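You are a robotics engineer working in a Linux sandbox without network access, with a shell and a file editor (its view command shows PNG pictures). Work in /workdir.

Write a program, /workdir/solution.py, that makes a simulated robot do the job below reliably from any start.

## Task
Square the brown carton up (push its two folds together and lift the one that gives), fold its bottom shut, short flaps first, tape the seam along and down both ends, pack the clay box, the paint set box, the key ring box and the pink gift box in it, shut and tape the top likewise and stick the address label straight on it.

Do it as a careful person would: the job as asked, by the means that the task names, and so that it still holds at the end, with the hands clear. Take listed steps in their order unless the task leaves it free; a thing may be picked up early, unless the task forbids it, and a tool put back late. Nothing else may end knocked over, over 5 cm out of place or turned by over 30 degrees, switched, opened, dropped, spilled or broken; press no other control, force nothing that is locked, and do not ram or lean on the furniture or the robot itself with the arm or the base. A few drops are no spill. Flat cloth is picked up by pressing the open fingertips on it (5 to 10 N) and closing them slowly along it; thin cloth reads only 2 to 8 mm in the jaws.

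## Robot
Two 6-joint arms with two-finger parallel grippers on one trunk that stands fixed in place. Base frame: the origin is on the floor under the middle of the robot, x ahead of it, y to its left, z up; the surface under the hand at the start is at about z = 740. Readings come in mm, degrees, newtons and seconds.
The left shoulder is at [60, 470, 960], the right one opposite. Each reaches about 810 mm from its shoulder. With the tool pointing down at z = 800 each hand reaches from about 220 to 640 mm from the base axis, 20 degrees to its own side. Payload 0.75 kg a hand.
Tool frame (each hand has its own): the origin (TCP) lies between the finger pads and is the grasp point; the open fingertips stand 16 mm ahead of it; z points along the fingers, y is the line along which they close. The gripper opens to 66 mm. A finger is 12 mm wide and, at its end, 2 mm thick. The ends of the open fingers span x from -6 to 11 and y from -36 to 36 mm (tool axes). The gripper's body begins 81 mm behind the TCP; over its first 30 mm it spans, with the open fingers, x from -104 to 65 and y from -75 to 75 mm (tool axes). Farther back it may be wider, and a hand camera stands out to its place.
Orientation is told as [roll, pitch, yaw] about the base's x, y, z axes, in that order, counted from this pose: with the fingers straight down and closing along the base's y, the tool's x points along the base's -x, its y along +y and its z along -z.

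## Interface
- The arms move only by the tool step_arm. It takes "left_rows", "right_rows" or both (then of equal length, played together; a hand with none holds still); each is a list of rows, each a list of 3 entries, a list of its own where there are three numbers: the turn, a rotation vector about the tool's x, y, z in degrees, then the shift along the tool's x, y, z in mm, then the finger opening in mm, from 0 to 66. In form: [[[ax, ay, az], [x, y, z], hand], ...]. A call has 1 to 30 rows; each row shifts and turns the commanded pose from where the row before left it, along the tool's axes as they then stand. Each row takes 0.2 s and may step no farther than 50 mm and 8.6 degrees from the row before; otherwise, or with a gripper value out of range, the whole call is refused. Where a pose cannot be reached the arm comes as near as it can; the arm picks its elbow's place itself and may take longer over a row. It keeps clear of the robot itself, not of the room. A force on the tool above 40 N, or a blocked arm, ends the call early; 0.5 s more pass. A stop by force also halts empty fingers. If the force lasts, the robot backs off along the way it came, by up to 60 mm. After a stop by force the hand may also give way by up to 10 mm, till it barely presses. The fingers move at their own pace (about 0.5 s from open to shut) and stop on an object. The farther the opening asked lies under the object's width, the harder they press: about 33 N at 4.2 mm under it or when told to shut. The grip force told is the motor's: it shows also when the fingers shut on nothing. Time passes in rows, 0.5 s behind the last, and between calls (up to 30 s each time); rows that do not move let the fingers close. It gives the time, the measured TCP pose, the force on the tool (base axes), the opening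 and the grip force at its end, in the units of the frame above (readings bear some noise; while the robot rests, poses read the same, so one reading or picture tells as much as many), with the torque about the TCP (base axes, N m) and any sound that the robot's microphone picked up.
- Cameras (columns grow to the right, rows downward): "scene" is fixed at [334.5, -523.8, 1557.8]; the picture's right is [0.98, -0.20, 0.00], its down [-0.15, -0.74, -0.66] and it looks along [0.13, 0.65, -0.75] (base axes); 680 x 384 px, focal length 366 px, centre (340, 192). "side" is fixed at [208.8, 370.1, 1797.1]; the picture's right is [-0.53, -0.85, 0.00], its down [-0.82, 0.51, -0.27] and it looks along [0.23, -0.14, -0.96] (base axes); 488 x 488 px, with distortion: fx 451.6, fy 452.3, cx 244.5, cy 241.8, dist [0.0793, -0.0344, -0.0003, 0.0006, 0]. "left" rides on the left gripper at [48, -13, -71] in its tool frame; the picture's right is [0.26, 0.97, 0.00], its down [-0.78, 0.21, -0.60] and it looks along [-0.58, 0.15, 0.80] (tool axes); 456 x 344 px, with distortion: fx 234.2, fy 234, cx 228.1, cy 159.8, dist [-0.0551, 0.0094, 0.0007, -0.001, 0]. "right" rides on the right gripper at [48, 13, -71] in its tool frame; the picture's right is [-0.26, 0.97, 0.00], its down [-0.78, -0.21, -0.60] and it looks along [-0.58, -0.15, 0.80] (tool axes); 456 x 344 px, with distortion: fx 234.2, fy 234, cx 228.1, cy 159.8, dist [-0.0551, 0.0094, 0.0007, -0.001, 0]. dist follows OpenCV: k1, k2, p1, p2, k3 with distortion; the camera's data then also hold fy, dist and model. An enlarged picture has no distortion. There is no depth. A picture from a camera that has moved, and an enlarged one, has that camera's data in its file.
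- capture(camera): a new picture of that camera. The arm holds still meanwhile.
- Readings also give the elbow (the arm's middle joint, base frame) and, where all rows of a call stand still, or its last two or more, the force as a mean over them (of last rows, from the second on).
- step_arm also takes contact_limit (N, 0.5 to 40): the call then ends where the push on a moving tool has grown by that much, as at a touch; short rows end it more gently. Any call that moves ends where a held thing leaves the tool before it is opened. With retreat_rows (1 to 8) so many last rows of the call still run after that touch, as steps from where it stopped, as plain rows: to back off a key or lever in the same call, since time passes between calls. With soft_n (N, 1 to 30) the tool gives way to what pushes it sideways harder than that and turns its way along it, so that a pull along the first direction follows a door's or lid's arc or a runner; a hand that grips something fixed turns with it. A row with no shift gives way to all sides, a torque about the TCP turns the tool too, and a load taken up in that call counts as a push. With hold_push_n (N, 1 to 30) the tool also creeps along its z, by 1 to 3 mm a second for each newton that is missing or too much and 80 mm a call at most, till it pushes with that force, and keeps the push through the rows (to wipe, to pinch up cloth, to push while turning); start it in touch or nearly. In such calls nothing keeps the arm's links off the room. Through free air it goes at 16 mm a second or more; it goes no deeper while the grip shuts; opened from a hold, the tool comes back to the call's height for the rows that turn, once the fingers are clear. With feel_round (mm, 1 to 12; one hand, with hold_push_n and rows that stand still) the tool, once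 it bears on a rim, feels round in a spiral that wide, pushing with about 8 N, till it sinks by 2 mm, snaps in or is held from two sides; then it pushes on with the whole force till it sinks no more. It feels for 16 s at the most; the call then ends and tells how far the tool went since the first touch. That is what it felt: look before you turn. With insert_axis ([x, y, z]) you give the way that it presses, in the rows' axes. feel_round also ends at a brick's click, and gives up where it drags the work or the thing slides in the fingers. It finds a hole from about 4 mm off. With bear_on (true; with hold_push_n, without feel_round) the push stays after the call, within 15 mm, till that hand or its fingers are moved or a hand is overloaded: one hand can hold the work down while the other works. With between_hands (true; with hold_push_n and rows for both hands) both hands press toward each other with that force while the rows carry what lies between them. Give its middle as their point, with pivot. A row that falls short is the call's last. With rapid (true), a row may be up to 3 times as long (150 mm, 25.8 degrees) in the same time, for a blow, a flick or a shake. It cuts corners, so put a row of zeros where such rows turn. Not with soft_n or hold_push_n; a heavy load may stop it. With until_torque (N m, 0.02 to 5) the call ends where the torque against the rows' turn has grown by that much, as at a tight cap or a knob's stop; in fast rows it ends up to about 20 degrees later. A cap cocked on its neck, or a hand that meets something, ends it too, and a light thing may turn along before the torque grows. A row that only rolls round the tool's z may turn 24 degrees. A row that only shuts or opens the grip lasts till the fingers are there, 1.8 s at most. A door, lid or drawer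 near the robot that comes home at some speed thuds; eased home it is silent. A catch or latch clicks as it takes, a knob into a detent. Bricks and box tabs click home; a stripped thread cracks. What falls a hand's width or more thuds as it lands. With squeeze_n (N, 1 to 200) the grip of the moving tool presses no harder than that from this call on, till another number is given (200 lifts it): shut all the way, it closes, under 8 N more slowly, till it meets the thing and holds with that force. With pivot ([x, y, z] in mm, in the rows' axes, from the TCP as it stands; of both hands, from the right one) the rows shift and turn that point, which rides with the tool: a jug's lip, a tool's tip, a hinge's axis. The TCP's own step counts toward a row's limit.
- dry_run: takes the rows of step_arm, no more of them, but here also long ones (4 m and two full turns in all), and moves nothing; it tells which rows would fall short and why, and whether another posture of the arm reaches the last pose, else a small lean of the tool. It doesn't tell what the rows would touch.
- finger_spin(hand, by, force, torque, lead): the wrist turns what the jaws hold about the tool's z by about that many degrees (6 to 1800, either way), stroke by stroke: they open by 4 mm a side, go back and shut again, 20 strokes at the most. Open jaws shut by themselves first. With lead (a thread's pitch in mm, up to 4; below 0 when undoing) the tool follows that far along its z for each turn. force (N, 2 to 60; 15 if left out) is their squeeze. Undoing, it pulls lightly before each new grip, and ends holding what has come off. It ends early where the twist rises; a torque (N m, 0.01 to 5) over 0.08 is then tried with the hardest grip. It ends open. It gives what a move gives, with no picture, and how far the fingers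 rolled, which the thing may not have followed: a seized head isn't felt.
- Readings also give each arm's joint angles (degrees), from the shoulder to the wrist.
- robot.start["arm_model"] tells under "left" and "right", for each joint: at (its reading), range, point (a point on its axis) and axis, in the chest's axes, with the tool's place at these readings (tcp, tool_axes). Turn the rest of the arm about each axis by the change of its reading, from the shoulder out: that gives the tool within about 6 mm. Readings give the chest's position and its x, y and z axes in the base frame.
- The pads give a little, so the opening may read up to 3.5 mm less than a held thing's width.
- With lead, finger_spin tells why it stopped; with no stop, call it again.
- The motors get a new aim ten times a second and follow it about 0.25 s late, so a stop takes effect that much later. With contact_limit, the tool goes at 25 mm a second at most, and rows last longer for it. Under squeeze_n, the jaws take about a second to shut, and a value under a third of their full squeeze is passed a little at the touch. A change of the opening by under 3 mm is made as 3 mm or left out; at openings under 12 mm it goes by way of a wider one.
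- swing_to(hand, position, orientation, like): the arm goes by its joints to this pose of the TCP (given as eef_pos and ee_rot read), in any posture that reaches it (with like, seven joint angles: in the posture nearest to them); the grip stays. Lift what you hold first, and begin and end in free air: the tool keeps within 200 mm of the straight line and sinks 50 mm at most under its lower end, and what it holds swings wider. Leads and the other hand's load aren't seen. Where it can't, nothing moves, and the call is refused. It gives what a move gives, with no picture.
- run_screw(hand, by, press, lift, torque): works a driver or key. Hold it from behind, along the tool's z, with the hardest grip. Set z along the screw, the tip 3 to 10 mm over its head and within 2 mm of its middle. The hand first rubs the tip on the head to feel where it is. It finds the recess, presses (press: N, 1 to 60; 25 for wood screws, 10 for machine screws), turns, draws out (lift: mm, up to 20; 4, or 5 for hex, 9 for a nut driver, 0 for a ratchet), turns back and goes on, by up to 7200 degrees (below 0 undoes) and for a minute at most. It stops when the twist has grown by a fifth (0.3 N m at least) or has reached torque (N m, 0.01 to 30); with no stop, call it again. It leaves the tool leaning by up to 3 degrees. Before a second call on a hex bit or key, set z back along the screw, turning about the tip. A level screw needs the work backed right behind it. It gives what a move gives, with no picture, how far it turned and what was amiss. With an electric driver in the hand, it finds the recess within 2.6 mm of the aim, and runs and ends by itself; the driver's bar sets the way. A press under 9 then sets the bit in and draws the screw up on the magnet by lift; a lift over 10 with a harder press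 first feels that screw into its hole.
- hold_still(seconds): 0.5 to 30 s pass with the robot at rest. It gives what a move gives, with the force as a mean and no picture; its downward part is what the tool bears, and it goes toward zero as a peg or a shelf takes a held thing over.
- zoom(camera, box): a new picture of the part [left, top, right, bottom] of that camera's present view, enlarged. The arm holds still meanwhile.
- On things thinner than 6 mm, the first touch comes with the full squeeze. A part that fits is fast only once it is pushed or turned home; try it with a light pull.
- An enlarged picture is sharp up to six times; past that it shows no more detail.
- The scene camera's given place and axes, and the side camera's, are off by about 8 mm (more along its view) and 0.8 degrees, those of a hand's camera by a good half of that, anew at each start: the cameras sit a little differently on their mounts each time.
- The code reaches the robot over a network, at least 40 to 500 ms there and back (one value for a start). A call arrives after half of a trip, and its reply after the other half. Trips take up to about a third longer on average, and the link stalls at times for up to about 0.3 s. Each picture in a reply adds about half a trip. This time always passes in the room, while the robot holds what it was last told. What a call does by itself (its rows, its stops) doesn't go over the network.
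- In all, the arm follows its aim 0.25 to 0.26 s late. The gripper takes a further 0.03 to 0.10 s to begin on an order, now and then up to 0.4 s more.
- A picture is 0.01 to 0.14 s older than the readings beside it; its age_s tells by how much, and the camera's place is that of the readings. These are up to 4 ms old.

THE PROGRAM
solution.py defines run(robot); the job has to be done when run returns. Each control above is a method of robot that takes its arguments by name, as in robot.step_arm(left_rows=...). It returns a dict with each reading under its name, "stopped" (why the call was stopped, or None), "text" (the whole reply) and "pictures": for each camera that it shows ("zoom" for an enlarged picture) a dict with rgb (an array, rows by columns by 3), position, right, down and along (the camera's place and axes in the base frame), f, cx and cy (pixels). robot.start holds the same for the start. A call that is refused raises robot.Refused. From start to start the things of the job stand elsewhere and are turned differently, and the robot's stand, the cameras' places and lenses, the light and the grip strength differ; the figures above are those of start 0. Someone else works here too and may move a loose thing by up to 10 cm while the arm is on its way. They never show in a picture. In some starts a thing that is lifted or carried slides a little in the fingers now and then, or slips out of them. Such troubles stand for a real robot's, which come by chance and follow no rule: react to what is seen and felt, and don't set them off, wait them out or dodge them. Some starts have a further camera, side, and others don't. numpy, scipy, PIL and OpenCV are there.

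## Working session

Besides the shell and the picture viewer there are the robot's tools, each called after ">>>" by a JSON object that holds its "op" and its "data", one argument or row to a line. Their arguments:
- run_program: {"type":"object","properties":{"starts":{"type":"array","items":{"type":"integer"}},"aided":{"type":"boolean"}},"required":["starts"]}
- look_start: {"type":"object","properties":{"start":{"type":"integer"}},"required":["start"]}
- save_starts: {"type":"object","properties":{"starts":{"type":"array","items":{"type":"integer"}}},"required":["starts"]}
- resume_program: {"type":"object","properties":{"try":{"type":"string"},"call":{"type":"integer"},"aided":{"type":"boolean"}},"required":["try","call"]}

Start 0 reads:
time_s: 0.0
left_eef_pos: [336.7, 309.5, 1057.7]
left_ee_rot: [0.3, 0.7, -0.1]
left_force: [-0.1, -0.6, 0.0]
left_wrist_torque: [0.02, 0.03, 0.0]
left_opening: 66.0
left_grip_force: 0.1
left_joint angles: [30.1, -6.9, 0.0, 98.4, 0.1, 89.3, 30.0]
left_elbow: [80.0, 458.9, 1265.0]
right_eef_pos: [288.2, -20.0, 1075.9]
right_ee_rot: [-0.9, 0.4, 0.2]
right_force: [-1.3, -1.6, -0.1]
right_wrist_torque: [0.03, -0.02, -0.01]
right_opening: 66.0
right_grip_force: 0.0
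right_joint angles: [63.1, 37.8, 0.0, 29.7, 0.0, 113.5, 62.8]
right_elbow: [164.1, -264.0, 1160.9]
chest position: [-0.2, 0.0, 960.1]
chest axes: [[1.0, 0.0, 0.0], [0.0, 1.0, 0.0], [0.0, 0.0, 1.0]]
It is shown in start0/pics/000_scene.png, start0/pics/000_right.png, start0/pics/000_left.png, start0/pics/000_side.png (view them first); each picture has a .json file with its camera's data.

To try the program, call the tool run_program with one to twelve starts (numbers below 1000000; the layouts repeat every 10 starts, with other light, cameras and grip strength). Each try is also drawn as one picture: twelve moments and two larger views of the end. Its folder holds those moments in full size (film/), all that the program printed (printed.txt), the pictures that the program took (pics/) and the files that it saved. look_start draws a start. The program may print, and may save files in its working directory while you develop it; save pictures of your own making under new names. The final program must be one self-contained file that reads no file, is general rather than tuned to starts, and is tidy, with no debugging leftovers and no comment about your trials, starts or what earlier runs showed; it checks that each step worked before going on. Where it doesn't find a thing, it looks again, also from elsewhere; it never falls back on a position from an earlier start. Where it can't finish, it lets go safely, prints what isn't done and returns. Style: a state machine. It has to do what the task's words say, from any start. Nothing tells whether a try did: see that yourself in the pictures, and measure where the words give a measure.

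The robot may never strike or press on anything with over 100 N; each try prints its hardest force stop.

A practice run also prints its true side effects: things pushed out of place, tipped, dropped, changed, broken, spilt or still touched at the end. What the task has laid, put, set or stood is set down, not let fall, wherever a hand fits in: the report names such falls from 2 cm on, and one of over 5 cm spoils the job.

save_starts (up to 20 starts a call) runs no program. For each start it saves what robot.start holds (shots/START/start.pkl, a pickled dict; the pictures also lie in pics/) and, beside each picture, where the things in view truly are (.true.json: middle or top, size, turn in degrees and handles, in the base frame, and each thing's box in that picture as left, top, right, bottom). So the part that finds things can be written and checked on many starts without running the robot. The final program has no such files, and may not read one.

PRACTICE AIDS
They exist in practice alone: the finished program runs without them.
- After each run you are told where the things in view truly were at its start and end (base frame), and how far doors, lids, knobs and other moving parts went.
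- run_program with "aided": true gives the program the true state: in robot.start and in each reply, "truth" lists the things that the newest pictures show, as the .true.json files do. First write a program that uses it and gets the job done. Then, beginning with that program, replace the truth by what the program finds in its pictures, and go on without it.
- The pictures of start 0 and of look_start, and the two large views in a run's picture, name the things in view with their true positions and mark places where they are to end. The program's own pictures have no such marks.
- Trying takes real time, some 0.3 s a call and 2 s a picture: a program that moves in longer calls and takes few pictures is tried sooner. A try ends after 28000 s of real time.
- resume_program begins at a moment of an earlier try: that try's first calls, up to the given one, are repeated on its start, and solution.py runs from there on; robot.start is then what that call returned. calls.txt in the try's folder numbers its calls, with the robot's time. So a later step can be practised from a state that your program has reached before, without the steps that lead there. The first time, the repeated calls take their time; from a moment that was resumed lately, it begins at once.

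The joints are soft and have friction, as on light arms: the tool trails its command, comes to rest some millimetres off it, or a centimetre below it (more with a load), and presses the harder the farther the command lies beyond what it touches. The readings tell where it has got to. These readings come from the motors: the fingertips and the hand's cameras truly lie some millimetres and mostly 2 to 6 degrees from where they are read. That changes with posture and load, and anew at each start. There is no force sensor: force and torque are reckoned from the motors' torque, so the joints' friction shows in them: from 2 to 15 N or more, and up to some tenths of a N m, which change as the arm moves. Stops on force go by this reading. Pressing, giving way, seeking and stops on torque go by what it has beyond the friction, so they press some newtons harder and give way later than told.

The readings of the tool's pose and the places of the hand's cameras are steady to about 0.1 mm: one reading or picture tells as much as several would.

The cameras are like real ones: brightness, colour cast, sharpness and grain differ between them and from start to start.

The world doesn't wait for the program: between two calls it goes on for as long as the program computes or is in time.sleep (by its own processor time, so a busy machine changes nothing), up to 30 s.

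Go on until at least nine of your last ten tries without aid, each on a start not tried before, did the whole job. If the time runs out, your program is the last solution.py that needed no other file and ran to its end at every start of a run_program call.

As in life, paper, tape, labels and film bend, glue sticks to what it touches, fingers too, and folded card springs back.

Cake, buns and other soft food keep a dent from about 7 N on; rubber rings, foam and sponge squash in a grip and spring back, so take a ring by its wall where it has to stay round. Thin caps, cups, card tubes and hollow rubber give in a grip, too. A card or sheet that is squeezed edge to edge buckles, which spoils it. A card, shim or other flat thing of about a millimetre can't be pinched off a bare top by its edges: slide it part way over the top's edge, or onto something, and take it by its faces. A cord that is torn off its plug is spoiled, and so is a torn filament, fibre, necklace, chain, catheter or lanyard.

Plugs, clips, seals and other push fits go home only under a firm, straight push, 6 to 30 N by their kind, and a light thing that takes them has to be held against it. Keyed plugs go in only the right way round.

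```bash
cd /workdir; ls -laR . | head -60; nproc; free -g; python3 -V
```

```text
.:
total 16
drwxr-xr-x  4 agent agent 4096 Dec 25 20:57 .
drwxr-xr-x 22 root  root  4096 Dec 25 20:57 ..
drwxr-xr-x  2 agent agent 4096 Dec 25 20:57 pics
drwxr-xr-x  3 agent agent 4096 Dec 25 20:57 start0

./pics:
total 8
drwxr-xr-x 2 agent agent 4096 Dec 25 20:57 .
drwxr-xr-x 4 agent agent 4096 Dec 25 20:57 ..

./start0:
total 12
drwxr-xr-x 3 agent agent 4096 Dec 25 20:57 .
drwxr-xr-x 4 agent agent 4096 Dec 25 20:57 ..
drwxr-xr-x 2 agent agent 4096 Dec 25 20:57 pics

./start0/pics:
total 1208
drwxr-xr-x 2 agent agent   4096 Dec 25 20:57 .
drwxr-xr-x 3 agent agent   4096 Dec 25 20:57 ..
-rw-r--r-- 1 agent agent    273 Jan  1  1970 000_left.json
-rw-r--r-- 1 agent agent 212620 Jan  1  1970 000_left.png
-rw-r--r-- 1 agent agent    274 Jan  1  1970 000_right.json
-rw-r--r-- 1 agent agent 243259 Jan  1  1970 000_right.png
-rw-r--r-- 1 agent agent    196 Jan  1  1970 000_scene.json
-rw-r--r-- 1 agent agent 386860 Jan  1  1970 000_scene.png
-rw-r--r-- 1 agent agent    276 Jan  1  1970 000_side.json
-rw-r--r-- 1 agent agent 364129 Jan  1  1970 000_side.png
2
               total        used        free      shared  buff/cache   available
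Mem:               3           0           3           0           0           3
Swap:              0           0           0
Python 3.13.15
```

View /workdir/start0/pics/000_scene.png

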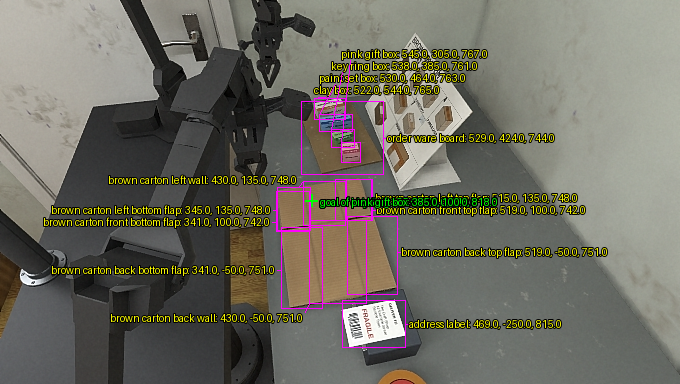

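View /workdir/start0/pics/000_side.png

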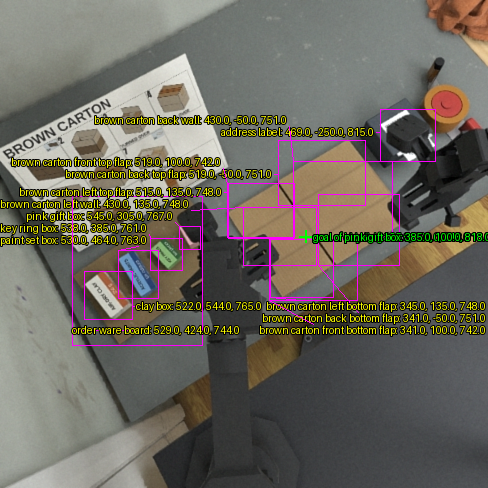

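View /workdir/start0/pics/000_left.png

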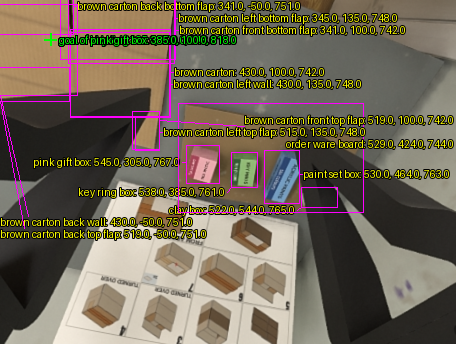

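View /workdir/start0/pics/000_right.png

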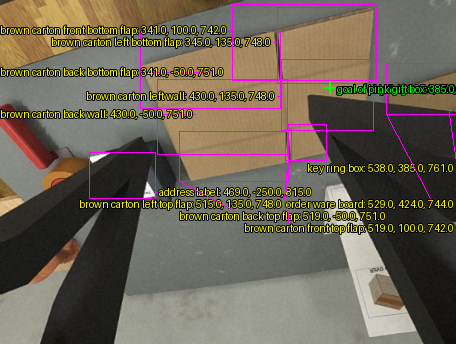

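>>> {"op": "save_starts", "data": {
  "starts": [0,1,2,3,4,5,6,7,8,9,10,11,12,13,14,15,16,17,18,19]
}}

```text
shots/0: start.pkl, pics/000_scene.true.json, pics/000_right.true.json, pics/000_left.true.json, pics/000_side.true.json
shots/1: start.pkl, pics/000_scene.true.json, pics/000_right.true.json, pics/000_left.true.json, pics/000_side.true.json
shots/2: start.pkl, pics/000_scene.true.json, pics/000_right.true.json, pics/000_left.true.json, pics/000_side.true.json
shots/3: start.pkl, pics/000_scene.true.json, pics/000_right.true.json, pics/000_left.true.json, pics/000_side.true.json
shots/4: start.pkl, pics/000_scene.true.json, pics/000_right.true.json, pics/000_left.true.json, pics/000_side.true.json
shots/5: start.pkl, pics/000_scene.true.json, pics/000_right.true.json, pics/000_left.true.json, pics/000_side.true.json
shots/6: start.pkl, pics/000_scene.true.json, pics/000_right.true.json, pics/000_left.true.json, pics/000_side.true.json
shots/7: start.pkl, pics/000_scene.true.json, pics/000_right.true.json, pics/000_left.true.json, pics/000_side.true.json
shots/8: start.pkl, pics/000_scene.true.json, pics/000_right.true.json, pics/000_left.true.json, pics/000_side.true.json
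shots/9: start.pkl, pics/000_scene.true.json, pics/000_right.true.json, pics/000_left.true.json, pics/000_side.true.json
shots/10: start.pkl, pics/000_scene.true.json, pics/000_right.true.json, pics/000_left.true.json, pics/000_side.true.json
shots/11: start.pkl, pics/000_scene.true.json, pics/000_right.true.json, pics/000_left.true.json, pics/000_side.true.json
shots/12: start.pkl, pics/000_scene.true.json, pics/000_right.true.json, pics/000_left.true.json, pics/000_side.true.json
shots/13: start.pkl, pics/000_scene.true.json, pics/000_right.true.json, pics/000_left.true.json, pics/000_side.true.json
shots/14: start.pkl, pics/000_scene.true.json, pics/000_right.true.json, pics/000_left.true.json, pics/000_side.true.json
shots/15: start.pkl, pics/000_scene.true.json, pics/000_right.true.json, pics/000_left.true.json, pics/000_side.true.json
shots/16: start.pkl, pics/000_scene.true.json, pics/000_right.true.json, pics/000_left.true.json, pics/000_side.true.json
shots/17: start.pkl, pics/000_scene.true.json, pics/000_right.true.json, pics/000_left.true.json, pics/000_side.true.json
shots/18: start.pkl, pics/000_scene.true.json, pics/000_right.true.json, pics/000_left.true.json, pics/000_side.true.json
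shots/19: start.pkl, pics/000_scene.true.json, pics/000_right.true.json, pics/000_left.true.json, pics/000_side.true.json
```

```bash
cd /workdir; cat start0/pics/*.json; ls -R shots | head -40
```

```text
{"position": [290.2, 296.3, 1129.4], "right": [-0.2575, 0.9663, 0.0102], "down": [0.7823, 0.2022, 0.5892], "along": [0.5672, 0.1597, -0.8079], "f": 234.2, "cx": 228.1, "cy": 159.8, "fy": 234.0, "dist": [-0.0551, 0.0094, 0.0007, -0.001, 0], "model": "radial", "age_s": 0.04}{"position": [241.3, -6.3, 1146.6], "right": [0.2493, 0.9683, -0.0146], "down": [0.7809, -0.1922, 0.5945], "along": [0.5728, -0.1596, -0.804], "f": 234.2, "cx": 228.1, "cy": 159.8, "fy": 234.0, "dist": [-0.0551, 0.0094, 0.0007, -0.001, 0], "model": "radial", "age_s": 0.036}{"position": [334.5, -523.8, 1557.8], "right": [0.9801, -0.1985, 0.0], "down": [-0.149, -0.7356, -0.6608], "along": [0.1311, 0.6477, -0.7506], "f": 365.8, "cx": 340.0, "cy": 192.0, "age_s": 0.029}{"position": [208.8, 370.1, 1797.1], "right": [-0.5275, -0.8496, 0.0], "down": [-0.8171, 0.5073, -0.2739], "along": [0.2327, -0.1445, -0.9617], "f": 451.6, "cx": 244.5, "cy": 241.8, "fy": 452.3, "dist": [0.0793, -0.0344, -0.0003, 0.0006, 0], "model": "radial", "age_s": 0.019}shots:
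0
1
10
11
12
13
14
15
16
17
18
19
2
3
4
5
6
7
8
9

shots/0:
pics
start.pkl

shots/0/pics:
000_left.json
000_left.png
000_left.true.json
000_right.json
000_right.png
000_right.true.json
000_scene.json
000_scene.png
000_scene.true.json
000_side.json
000_side.png
000_side.true.json
```

```bash
cd /workdir; python3 -c "
import pickle, json
s=pickle.load(open('shots/0/start.pkl','rb'))
for k,v in s.items():
    if k=='pictures':
        for c,p in v.items(): print(c,{a:(b if a!='rgb' else b.shape) for a,b in p.items()})
    else: print(k,':',v)
"; for c in scene side left right; do echo $c; cat shots/0/pics/000_$c.true.json; echo; done
```

```text
stopped : None
text : time_s: 0.0
left_eef_pos: [336.7, 309.5, 1057.7]
left_ee_rot: [0.3, 0.7, -0.1]
left_force: [-0.1, -0.6, 0.0]
left_wrist_torque: [0.02, 0.03, 0.0]
left_opening: 66.0
left_grip_force: 0.1
left_joint angles: [30.1, -6.9, 0.0, 98.4, 0.1, 89.3, 30.0]
left_elbow: [80.0, 458.9, 1265.0]
right_eef_pos: [288.2, -20.0, 1075.9]
right_ee_rot: [-0.9, 0.4, 0.2]
right_force: [-1.3, -1.6, -0.1]
right_wrist_torque: [0.03, -0.02, -0.01]
right_opening: 66.0
right_grip_force: 0.0
right_joint angles: [63.1, 37.8, 0.0, 29.7, 0.0, 113.5, 62.8]
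right_elbow: [164.1, -264.0, 1160.9]
chest position: [-0.2, 0.0, 960.1]
chest axes: [[1.0, 0.0, 0.0], [0.0, 1.0, 0.0], [0.0, 0.0, 1.0]]
time_s : 0.0
left_eef_pos : [336.7, 309.5, 1057.7]
left_ee_rot : [0.3, 0.7, -0.1]
left_force : [-0.1, -0.6, 0.0]
left_wrist_torque : [0.02, 0.03, 0.0]
left_opening : 66.0
left_grip_force : 0.1
left_joint angles : [30.1, -6.9, 0.0, 98.4, 0.1, 89.3, 30.0]
left_elbow : [80.0, 458.9, 1265.0]
right_eef_pos : [288.2, -20.0, 1075.9]
right_ee_rot : [-0.9, 0.4, 0.2]
right_force : [-1.3, -1.6, -0.1]
right_wrist_torque : [0.03, -0.02, -0.01]
right_opening : 66.0
right_grip_force : 0.0
right_joint angles : [63.1, 37.8, 0.0, 29.7, 0.0, 113.5, 62.8]
right_elbow : [164.1, -264.0, 1160.9]
chest position : [-0.2, 0.0, 960.1]
chest axes : [[1.0, 0.0, 0.0], [0.0, 1.0, 0.0], [0.0, 0.0, 1.0]]
scene {'position': array([ 334.5, -523.8, 1557.8]), 'right': array([ 0.9801, -0.1985,  0.    ]), 'down': array([-0.149 , -0.7356, -0.6608]), 'along': array([ 0.1311,  0.6477, -0.7506]), 'f': 365.8, 'cx': 340.0, 'cy': 192.0, 'age_s': 0.029, 'rgb': (384, 680, 3)}
right {'position': array([ 241.3,   -6.3, 1146.6]), 'right': array([ 0.2493,  0.9683, -0.0146]), 'down': array([ 0.7809, -0.1922,  0.5945]), 'along': array([ 0.5728, -0.1596, -0.804 ]), 'f': 234.2, 'cx': 228.1, 'cy': 159.8, 'fy': 234.0, 'dist': array([-0.0551,  0.0094,  0.0007, -0.001 ,  0.    ]), 'model': 'radial', 'age_s': 0.036, 'rgb': (344, 456, 3)}
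left {'position': array([ 290.2,  296.3, 1129.4]), 'right': array([-0.2575,  0.9663,  0.0102]), 'down': array([0.7823, 0.2022, 0.5892]), 'along': array([ 0.5672,  0.1597, -0.8079]), 'f': 234.2, 'cx': 228.1, 'cy': 159.8, 'fy': 234.0, 'dist': array([-0.0551,  0.0094,  0.0007, -0.001 ,  0.    ]), 'model': 'radial', 'age_s': 0.04, 'rgb': (344, 456, 3)}
side {'position': array([ 208.8,  370.1, 1797.1]), 'right': array([-0.5275, -0.8496,  0.    ]), 'down': array([-0.8171,  0.5073, -0.2739]), 'along': array([ 0.2327, -0.1445, -0.9617]), 'f': 451.6, 'cx': 244.5, 'cy': 241.8, 'fy': 452.3, 'dist': array([ 0.0793, -0.0344, -0.0003,  0.0006,  0.    ]), 'model': 'radial', 'age_s': 0.019, 'rgb': (488, 488, 3)}
arm_model : {'left': {'at': [30.09, -6.94, 0.0, 98.44, 0.08, 89.32, 29.97], 'range': [[-175.0, 175.0], [-104.0, 70.0], [0.0, 0.0], [2.0, 178.0], [-175.0, 175.0], [-105.0, 126.0], [-175.0, 175.0]], 'point': [[60.0, 470.0, -48.0], [60.0, 470.0, 0.0], [60.0, 470.0, 0.0], [79.8, 458.5, 305.0], [252.8, 358.3, 299.8], [339.2, 308.2, 297.2], [337.9, 308.8, 192.4]], 'axis': [[0.0, 0.0, -1.0], [0.5014, 0.8652, 0.0], [0.0, 0.0, 0.0], [0.5014, 0.8652, 0.0], [-0.8649, 0.5012, 0.0261], [0.5013, 0.8653, -0.0014], [0.013, -0.0059, 0.9999]], 'slides': [False, False, False, False, False, False, False], 'tcp': [336.7, 309.4, 97.5], 'tool_axes': [[-0.9999, 0.0013, 0.0122], [0.0013, 1.0, 0.0059], [-0.0122, 0.0059, -0.9999]]}, 'right': {'at': [63.11, 37.78, 0.0, 29.65, 0.02, 113.54, 62.84], 'range': [[-175.0, 175.0], [-104.0, 70.0], [0.0, 0.0], [2.0, 178.0], [-175.0, 175.0], [-105.0, 126.0], [-175.0, 175.0]], 'point': [[60.0, -470.0, -48.1], [60.0, -470.0, 0.0], [60.0, -470.0, 0.0], [164.4, -264.1, 200.6], [247.9, -99.4, 277.4], [289.7, -17.0, 315.8], [288.9, -18.6, 211.0]], 'axis': [[0.0, 0.0, 1.0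], [-0.8919, 0.4522, 0.0], [0.0, 0.0, 0.0], [-0.8919, 0.4522, 0.0], [0.4176, 0.8236, 0.3838], [-0.8919, 0.4521, 0.0003], [-0.0079, -0.015, -0.9999]], 'slides': [False, False, False, False, False, False, False], 'tcp': [288.2, -20.0, 116.0], 'tool_axes': [[-1.0, -0.0041, 0.0071], [-0.0042, 0.9999, -0.0149], [-0.0071, -0.015, -0.9999]]}}
scene
{"time_s": 0.0, "things": [{"name": "brown carton", "centre": [430.0, 100.0, 742.0], "size": [220.0, 101.0, 4.0], "yaw": -90.0, "tilt": 0, "foot_top_z": [740.0, 743.0]}, {"name": "clay box", "centre": [522.0, 544.0, 765.0], "size": [100.0, 50.0, 32.0], "yaw": 9.0, "tilt": 0, "foot_top_z": [749.0, 781.0], "box": [314, 98, 345, 119]}, {"name": "brown carton inside", "top": [385.0, 100.0, 818.0], "size": [208.0, 138.0], "yaw": -90.0}, {"name": "paint set box", "centre": [530.0, 464.0, 763.0], "size": [105.0, 40.0, 28.0], "yaw": 2.0, "tilt": 0, "foot_top_z": [749.0, 777.0], "box": [319, 114, 352, 131]}, {"name": "key ring box", "centre": [538.0, 385.0, 761.0], "size": [62.0, 44.0, 24.0], "yaw": 12.0, "tilt": 0, "foot_top_z": [749.0, 773.0], "box": [331, 129, 354, 147]}, {"name": "pink gift box", "centre": [545.0, 305.0, 767.0], "size": [52.0, 48.0, 36.0], "yaw": -1.0, "tilt": 0, "foot_top_z": [749.0, 785.0], "box": [341, 142, 360, 162]}, {"name": "address label", "centre": [469.0, -250.0, 815.0], "size": [76.0, 114.0, 0.0], "yaw": -90.0, "tilt": 0, "foot_top_z": [814.0, 816.0], "box": [342, 300, 405, 347]}, {"name": "brown carton back bottom flap", "centre": [341.0, -50.0, 751.0], "handles": [[311.0, -86.0, 751.0]], "moves": "turns", "axis": [0.0, -1.0, 0.0], "pivot": [379.0, -50.0, 751.0], "now": 0.0, "shut_open": [90.0, 0.0], "box": [281, 227, 322, 308]}, {"name": "brown carton left bottom flap", "centre": [345.0, 135.0, 748.0], "handles":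 [[315.0, 111.0, 749.0]], "moves": "turns", "axis": [0.0, -1.0, 0.03], "pivot": [383.0, 135.0, 748.0], "now": 0.0, "shut_open": [90.0, 0.0], "box": [277, 187, 310, 230]}, {"name": "brown carton back wall", "centre": [430.0, -50.0, 751.0], "moves": "turns", "axis": [-1.0, 0.0, 0.0], "pivot": [430.0, -160.0, 749.0], "now": 178.0, "shut_open": [90.0, 0.0], "box": [309, 220, 366, 303]}, {"name": "brown carton front bottom flap", "centre": [341.0, 100.0, 742.0], "handles": [[311.0, 136.0, 742.0]], "moves": "turns", "axis": [0.0, 1.0, 0.0], "pivot": [379.0, 100.0, 742.0], "now": 0.0, "shut_open": [90.0, 0.0], "box": [276, 191, 309, 231]}, {"name": "brown carton left wall", "centre": [430.0, 135.0, 748.0], "moves": "turns", "axis": [-1.0, 0.0, 0.0], "pivot": [430.0, 60.0, 749.0], "now": 2.0, "shut_open": [90.0, 0.0], "box": [303, 181, 345, 225]}, {"name": "order ware board", "centre": [529.0, 424.0, 744.0], "size": [200.0, 330.0, 9.0], "yaw": 6.0, "tilt": 0, "foot_top_z": [740.0, 749.0], "box": [301, 101, 383, 174]}, {"name": "brown carton left top flap", "centre": [515.0, 135.0, 748.0], "handles": [[545.0, 135.0, 748.0]], "moves": "turns", "axis": [0.0, 1.0, -0.03], "pivot": [477.0, 135.0, 748.0], "now": 0.0, "shut_open": [90.0, 0.0], "box": [335, 179, 371, 220]}, {"name": "brown carton back top flap", "centre": [519.0, -50.0, 751.0], "handles": [[549.0, -50.0, 751.0]], "moves": "turns", "axis": [0.0, 1.0, 0.0], "pivot": [481.0, -50.0, 751.0], "now": 0.0, "shut_open": [90.0, 0.0], "box": [347, 216, 397, 294]}, {"name": "brown carton front top flap", "centre": [519.0, 100.0, 742.0], "handles": [[549.0, 100.0, 742.0]], "moves": "turns", "axis": [0.0, -1.0, 0.0], "pivot": [481.0, 100.0, 742.0], "now": 0.0, "shut_open": [90.0, 0.0], "box": [346, 179, 372, 220]}]}
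side
{"time_s": 0.0, "things": [{"name": "brown carton", "centre": [430.0, 100.0, 742.0], "size": [220.0, 101.0, 4.0], "yaw": -90.0, "tilt": 0, "foot_top_z": [740.0, 743.0]}, {"name": "clay box", "centre": [522.0, 544.0, 765.0], "size": [100.0, 50.0, 32.0], "yaw": 9.0, "tilt": 0, "foot_top_z": [749.0, 781.0], "box": [84, 271, 132, 319]}, {"name": "brown carton inside", "top": [385.0, 100.0, 818.0], "size": [208.0, 138.0], "yaw": -90.0}, {"name": "paint set box", "centre": [530.0, 464.0, 763.0], "size": [105.0, 40.0, 28.0], "yaw": 2.0, "tilt": 0, "foot_top_z": [749.0, 777.0], "box": [118, 250, 158, 298]}, {"name": "key ring box", "centre": [538.0, 385.0, 761.0], "size": [62.0, 44.0, 24.0], "yaw": 12.0, "tilt": 0, "foot_top_z": [749.0, 773.0], "box": [150, 238, 182, 270]}, {"name": "pink gift box", "centre": [545.0, 305.0, 767.0], "size": [52.0, 48.0, 36.0], "yaw": -1.0, "tilt": 0, "foot_top_z": [749.0, 785.0], "box": [179, 226, 200, 249]}, {"name": "address label", "centre": [469.0, -250.0, 815.0], "size": [76.0, 114.0, 0.0], "yaw": -90.0, "tilt": 0, "foot_top_z": [814.0, 816.0], "box": [380, 109, 435, 161]}, {"name": "brown carton back bottom flap", "centre": [341.0, -50.0, 751.0], "handles": [[311.0, -86.0, 751.0]], "moves": "turns", "axis": [0.0, -1.0, 0.0], "pivot": [379.0, -50.0, 751.0], "now": 0.0, "shut_open": [90.0, 0.0], "box": [318, 194, 399, 265]}, {"name": "brown carton left bottom flap", "centre": [345.0, 135.0, 748.0], "handles": [[315.0, 111.0, 749.0]], "moves": "turns", "axis": [0.0, -1.0, 0.03], "pivot": [383.0, 135.0, 748.0], "now": 0.0, "shut_open": [90.0, 0.0], "box": [270, 239, 333, 297]}, {"name": "brown carton back wall", "centre": [430.0, -50.0, 751.0], "moves": "turns", "axis": [-1.0, 0.0, 0.0], "pivot": [430.0, -160.0, 749.0], "now": 178.0, "shut_open":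 [90.0, 0.0], "box": [293, 161, 392, 239]}, {"name": "brown carton front bottom flap", "centre": [341.0, 100.0, 742.0], "handles": [[311.0, 136.0, 742.0]], "moves": "turns", "axis": [0.0, 1.0, 0.0], "pivot": [379.0, 100.0, 742.0], "now": 0.0, "shut_open": [90.0, 0.0], "box": [269, 239, 357, 300]}, {"name": "brown carton left wall", "centre": [430.0, 135.0, 748.0], "moves": "turns", "axis": [-1.0, 0.0, 0.0], "pivot": [430.0, 60.0, 749.0], "now": 2.0, "shut_open": [90.0, 0.0], "box": [243, 207, 316, 265]}, {"name": "order ware board", "centre": [529.0, 424.0, 744.0], "size": [200.0, 330.0, 9.0], "yaw": 6.0, "tilt": 0, "foot_top_z": [740.0, 749.0], "box": [72, 196, 202, 345]}, {"name": "brown carton left top flap", "centre": [515.0, 135.0, 748.0], "handles": [[545.0, 135.0, 748.0]], "moves": "turns", "axis": [0.0, 1.0, -0.03], "pivot": [477.0, 135.0, 748.0], "now": 0.0, "shut_open": [90.0, 0.0], "box": [228, 183, 293, 238]}, {"name": "brown carton back top flap", "centre": [519.0, -50.0, 751.0], "handles": [[549.0, -50.0, 751.0]], "moves": "turns", "axis": [0.0, 1.0, 0.0], "pivot": [481.0, -50.0, 751.0], "now": 0.0, "shut_open": [90.0, 0.0], "box": [278, 140, 365, 205]}, {"name": "brown carton front top flap", "centre": [519.0, 100.0, 742.0], "handles": [[549.0, 100.0, 742.0]], "moves": "turns", "axis": [0.0, -1.0, 0.0], "pivot": [481.0, 100.0, 742.0], "now": 0.0, "shut_open": [90.0, 0.0], "box": [227, 183, 294, 237]}]}
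left
{"time_s": 0.0, "things": [{"name": "brown carton", "centre": [430.0, 100.0, 742.0], "size": [220.0, 101.0, 4.0], "yaw": -90.0, "tilt": 0, "foot_top_z": [740.0, 743.0], "box": [70, 29, 170, 117]}, {"name": "clay box", "centre": [522.0, 544.0, 765.0], "size": [100.0, 50.0, 32.0], "yaw": 9.0, "tilt": 0, "foot_top_z": [749.0, 781.0], "box": [301, 187, 337, 207]}, {"name": "brown carton inside", "top": [385.0, 100.0, 818.0], "size": [208.0, 138.0], "yaw": -90.0}, {"name": "paint set box", "centre": [530.0, 464.0, 763.0], "size": [105.0, 40.0, 28.0], "yaw": 2.0, "tilt": 0, "foot_top_z": [749.0, 777.0], "box": [264, 150, 299, 203]}, {"name": "key ring box", "centre": [538.0, 385.0, 761.0], "size": [62.0, 44.0, 24.0], "yaw": 12.0, "tilt": 0, "foot_top_z": [749.0, 773.0], "box": [231, 152, 257, 187]}, {"name": "pink gift box", "centre": [545.0, 305.0, 767.0], "size": [52.0, 48.0, 36.0], "yaw": -1.0, "tilt": 0, "foot_top_z": [749.0, 785.0], "box": [186, 145, 219, 183]}, {"name": "address label", "centre": [469.0, -250.0, 815.0], "size": [76.0, 114.0, 0.0], "yaw": -90.0, "tilt": 0, "foot_top_z": [814.0, 816.0]}, {"name": "brown carton back bottom flap", "centre": [341.0, -50.0, 751.0], "handles": [[311.0, -86.0, 751.0]], "moves": "turns", "axis": [0.0, -1.0, 0.0], "pivot": [379.0, -50.0, 751.0], "now": 0.0, "shut_open": [90.0, 0.0], "box": [-18, -29, 73, 34]}, {"name": "brown carton left bottom flap", "centre": [345.0, 135.0, 748.0], "handles": [[315.0, 111.0, 749.0]], "moves": "turns", "axis": [0.0, -1.0, 0.03], "pivot": [383.0, 135.0, 748.0], "now": 0.0, "shut_open": [90.0, 0.0], "box": [68, -25, 174, 63]}, {"name": "brown carton back wall", "centre": [430.0, -50.0, 751.0], "moves": "turns", "axis": [-1.0, 0.0, 0.0], "pivot": [430.0, -160.0, 749.0], "now": 178.0, "shut_open":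 [90.0, 0.0], "box": [-20, 4, 77, 95]}, {"name": "brown carton front bottom flap", "centre": [341.0, 100.0, 742.0], "handles": [[311.0, 136.0, 742.0]], "moves": "turns", "axis": [0.0, 1.0, 0.0], "pivot": [379.0, 100.0, 742.0], "now": 0.0, "shut_open": [90.0, 0.0], "box": [60, -32, 175, 59]}, {"name": "brown carton left wall", "centre": [430.0, 135.0, 748.0], "moves": "turns", "axis": [-1.0, 0.0, 0.0], "pivot": [430.0, 60.0, 749.0], "now": 2.0, "shut_open": [90.0, 0.0], "box": [70, 32, 169, 116]}, {"name": "order ware board", "centre": [529.0, 424.0, 744.0], "size": [200.0, 330.0, 9.0], "yaw": 6.0, "tilt": 0, "foot_top_z": [740.0, 749.0], "box": [178, 103, 363, 212]}, {"name": "brown carton left top flap", "centre": [515.0, 135.0, 748.0], "handles": [[545.0, 135.0, 748.0]], "moves": "turns", "axis": [0.0, 1.0, -0.03], "pivot": [477.0, 135.0, 748.0], "now": 0.0, "shut_open": [90.0, 0.0], "box": [132, 111, 159, 149]}, {"name": "brown carton back top flap", "centre": [519.0, -50.0, 751.0], "handles": [[549.0, -50.0, 751.0]], "moves": "turns", "axis": [0.0, 1.0, 0.0], "pivot": [481.0, -50.0, 751.0], "now": 0.0, "shut_open": [90.0, 0.0], "box": [-20, 67, 69, 101]}, {"name": "brown carton front top flap", "centre": [519.0, 100.0, 742.0], "handles": [[549.0, 100.0, 742.0]], "moves": "turns", "axis": [0.0, -1.0, 0.0], "pivot": [481.0, 100.0, 742.0], "now": 0.0, "shut_open": [90.0, 0.0], "box": [135, 117, 159, 150]}]}
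right
{"time_s": 0.0, "things": [{"name": "brown carton", "centre": [430.0, 100.0, 742.0], "size": [220.0, 101.0, 4.0], "yaw": -90.0, "tilt": 0, "foot_top_z": [740.0, 743.0]}, {"name": "clay box", "centre": [522.0, 544.0, 765.0], "size": [100.0, 50.0, 32.0], "yaw": 9.0, "tilt": 0, "foot_top_z": [749.0, 781.0]}, {"name": "brown carton inside", "top": [385.0, 100.0, 818.0], "size": [208.0, 138.0], "yaw": -90.0}, {"name": "paint set box", "centre": [530.0, 464.0, 763.0], "size": [105.0, 40.0, 28.0], "yaw": 2.0, "tilt": 0, "foot_top_z": [749.0, 777.0]}, {"name": "key ring box", "centre": [538.0, 385.0, 761.0], "size": [62.0, 44.0, 24.0], "yaw": 12.0, "tilt": 0, "foot_top_z": [749.0, 773.0], "box": [449, 105, 474, 114]}, {"name": "pink gift box", "centre": [545.0, 305.0, 767.0], "size": [52.0, 48.0, 36.0], "yaw": -1.0, "tilt": 0, "foot_top_z": [749.0, 785.0]}, {"name": "address label", "centre": [469.0, -250.0, 815.0], "size": [76.0, 114.0, 0.0], "yaw": -90.0, "tilt": 0, "foot_top_z": [814.0, 816.0], "box": [89, 152, 155, 198]}, {"name": "brown carton back bottom flap", "centre": [341.0, -50.0, 751.0], "handles": [[311.0, -86.0, 751.0]], "moves": "turns", "axis": [0.0, -1.0, 0.0], "pivot": [379.0, -50.0, 751.0], "now": 0.0, "shut_open": [90.0, 0.0], "box": [140, 31, 280, 108]}, {"name": "brown carton left bottom flap", "centre": [345.0, 135.0, 748.0], "handles": [[315.0, 111.0, 749.0]], "moves": "turns", "axis": [0.0, -1.0, 0.03], "pivot": [383.0, 135.0, 748.0], "now": 0.0, "shut_open": [90.0, 0.0], "box": [277, 7, 376, 83]}, {"name": "brown carton back wall", "centre": [430.0, -50.0, 751.0], "moves": "turns", "axis": [-1.0, 0.0, 0.0], "pivot": [430.0, -160.0, 749.0], "now": 178.0, "shut_open": [90.0, 0.0], "box": [157, 79, 287, 154]}, {"name": "brown carton front bottom flap",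 "centre": [341.0, 100.0, 742.0], "handles": [[311.0, 136.0, 742.0]], "moves": "turns", "axis": [0.0, 1.0, 0.0], "pivot": [379.0, 100.0, 742.0], "now": 0.0, "shut_open": [90.0, 0.0], "box": [232, 4, 375, 80]}, {"name": "brown carton left wall", "centre": [430.0, 135.0, 748.0], "moves": "turns", "axis": [-1.0, 0.0, 0.0], "pivot": [430.0, 60.0, 749.0], "now": 2.0, "shut_open": [90.0, 0.0], "box": [281, 59, 373, 130]}, {"name": "order ware board", "centre": [529.0, 424.0, 744.0], "size": [200.0, 330.0, 9.0], "yaw": 6.0, "tilt": 0, "foot_top_z": [740.0, 749.0], "box": [386, 63, 475, 114]}, {"name": "brown carton left top flap", "centre": [515.0, 135.0, 748.0], "handles": [[545.0, 135.0, 748.0]], "moves": "turns", "axis": [0.0, 1.0, -0.03], "pivot": [477.0, 135.0, 748.0], "now": 0.0, "shut_open": [90.0, 0.0], "box": [288, 124, 326, 160]}, {"name": "brown carton back top flap", "centre": [519.0, -50.0, 751.0], "handles": [[549.0, -50.0, 751.0]], "moves": "turns", "axis": [0.0, 1.0, 0.0], "pivot": [481.0, -50.0, 751.0], "now": 0.0, "shut_open": [90.0, 0.0], "box": [179, 131, 288, 181]}, {"name": "brown carton front top flap", "centre": [519.0, 100.0, 742.0], "handles": [[549.0, 100.0, 742.0]], "moves": "turns", "axis": [0.0, -1.0, 0.0], "pivot": [481.0, 100.0, 742.0], "now": 0.0, "shut_open": [90.0, 0.0], "box": [285, 129, 291, 160]}]}
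```

```bash
cd /workdir; python3 -c "
import pickle, json, cv2, numpy as np
ims=[]
for i in range(10):
    s=pickle.load(open(f'shots/{i}/start.pkl','rb'))
    im=s['pictures']['scene']['rgb'].copy()
    print(i,im.shape,list(s['pictures']),s['pictures']['scene']['position'],s['pictures']['scene']['along'],s['pictures']['scene']['f'], s['chest position'] if 'chest position' in s else None)
    im=cv2.resize(im,(680,384))
    cv2.putText(im,str(i),(10,30),0,1,(255,255,0),2)
    ims.append(im)
g=np.vstack([np.hstack(ims[j:j+2]) for j in range(0,10,2)])
cv2.imwrite('pics/all_scene.png',g[:,:,::-1])
"
```

```text
0 (384, 680, 3) ['scene', 'right', 'left', 'side'] [ 334.5 -523.8 1557.8] [ 0.1311  0.6477 -0.7506] 365.8 [-0.2, 0.0, 960.1]
1 (384, 680, 3) ['scene', 'right', 'left', 'side'] [  15.8 -603.  1692.9] [ 0.3618  0.5097 -0.7806] 393.9 [-0.0, -0.1, 960.0]
2 (384, 680, 3) ['scene', 'right', 'left', 'side'] [ 832.5 -286.3 1636.3] [-0.3798  0.4695 -0.797 ] 410.3 [-0.0, -0.1, 959.9]
3 (384, 680, 3) ['scene', 'right', 'left', 'side'] [-106.9 -625.8 2042.8] [ 0.3682  0.4326 -0.8229] 527.5 [-0.1, 0.2, 959.7]
4 (384, 680, 3) ['scene', 'right', 'left', 'side'] [ -45.7 -463.  1763.5] [ 0.3649  0.5242 -0.7694] 522.1 [-0.1, -0.1, 960.0]
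5 (384, 680, 3) ['scene', 'right', 'left', 'side'] [1012.7 -331.7 1432.2] [-0.588   0.5236 -0.6165] 462.8 [0.1, -0.1, 960.1]
6 (384, 680, 3) ['scene', 'right', 'left', 'side'] [ 363.5 -540.5 1526.1] [ 0.0115  0.6746 -0.7381] 370.2 [-0.0, -0.0, 960.0]
7 (384, 680, 3) ['scene', 'right', 'left', 'side'] [ 507.7 -554.  1476.8] [-0.0961  0.7058 -0.7018] 371.9 [-0.0, 0.1, 960.1]
8 (384, 680, 3) ['scene', 'right', 'left', 'side'] [ 857.4  235.9 1656.1] [-0.5299 -0.0878 -0.8435] 445.2 [0.0, 0.1, 959.9]
9 (384, 680, 3) ['scene', 'right', 'left', 'side'] [ 936.6 -221.2 1570.9] [-0.5429  0.4087 -0.7337] 452.7 [0.0, -0.2, 960.2]
```

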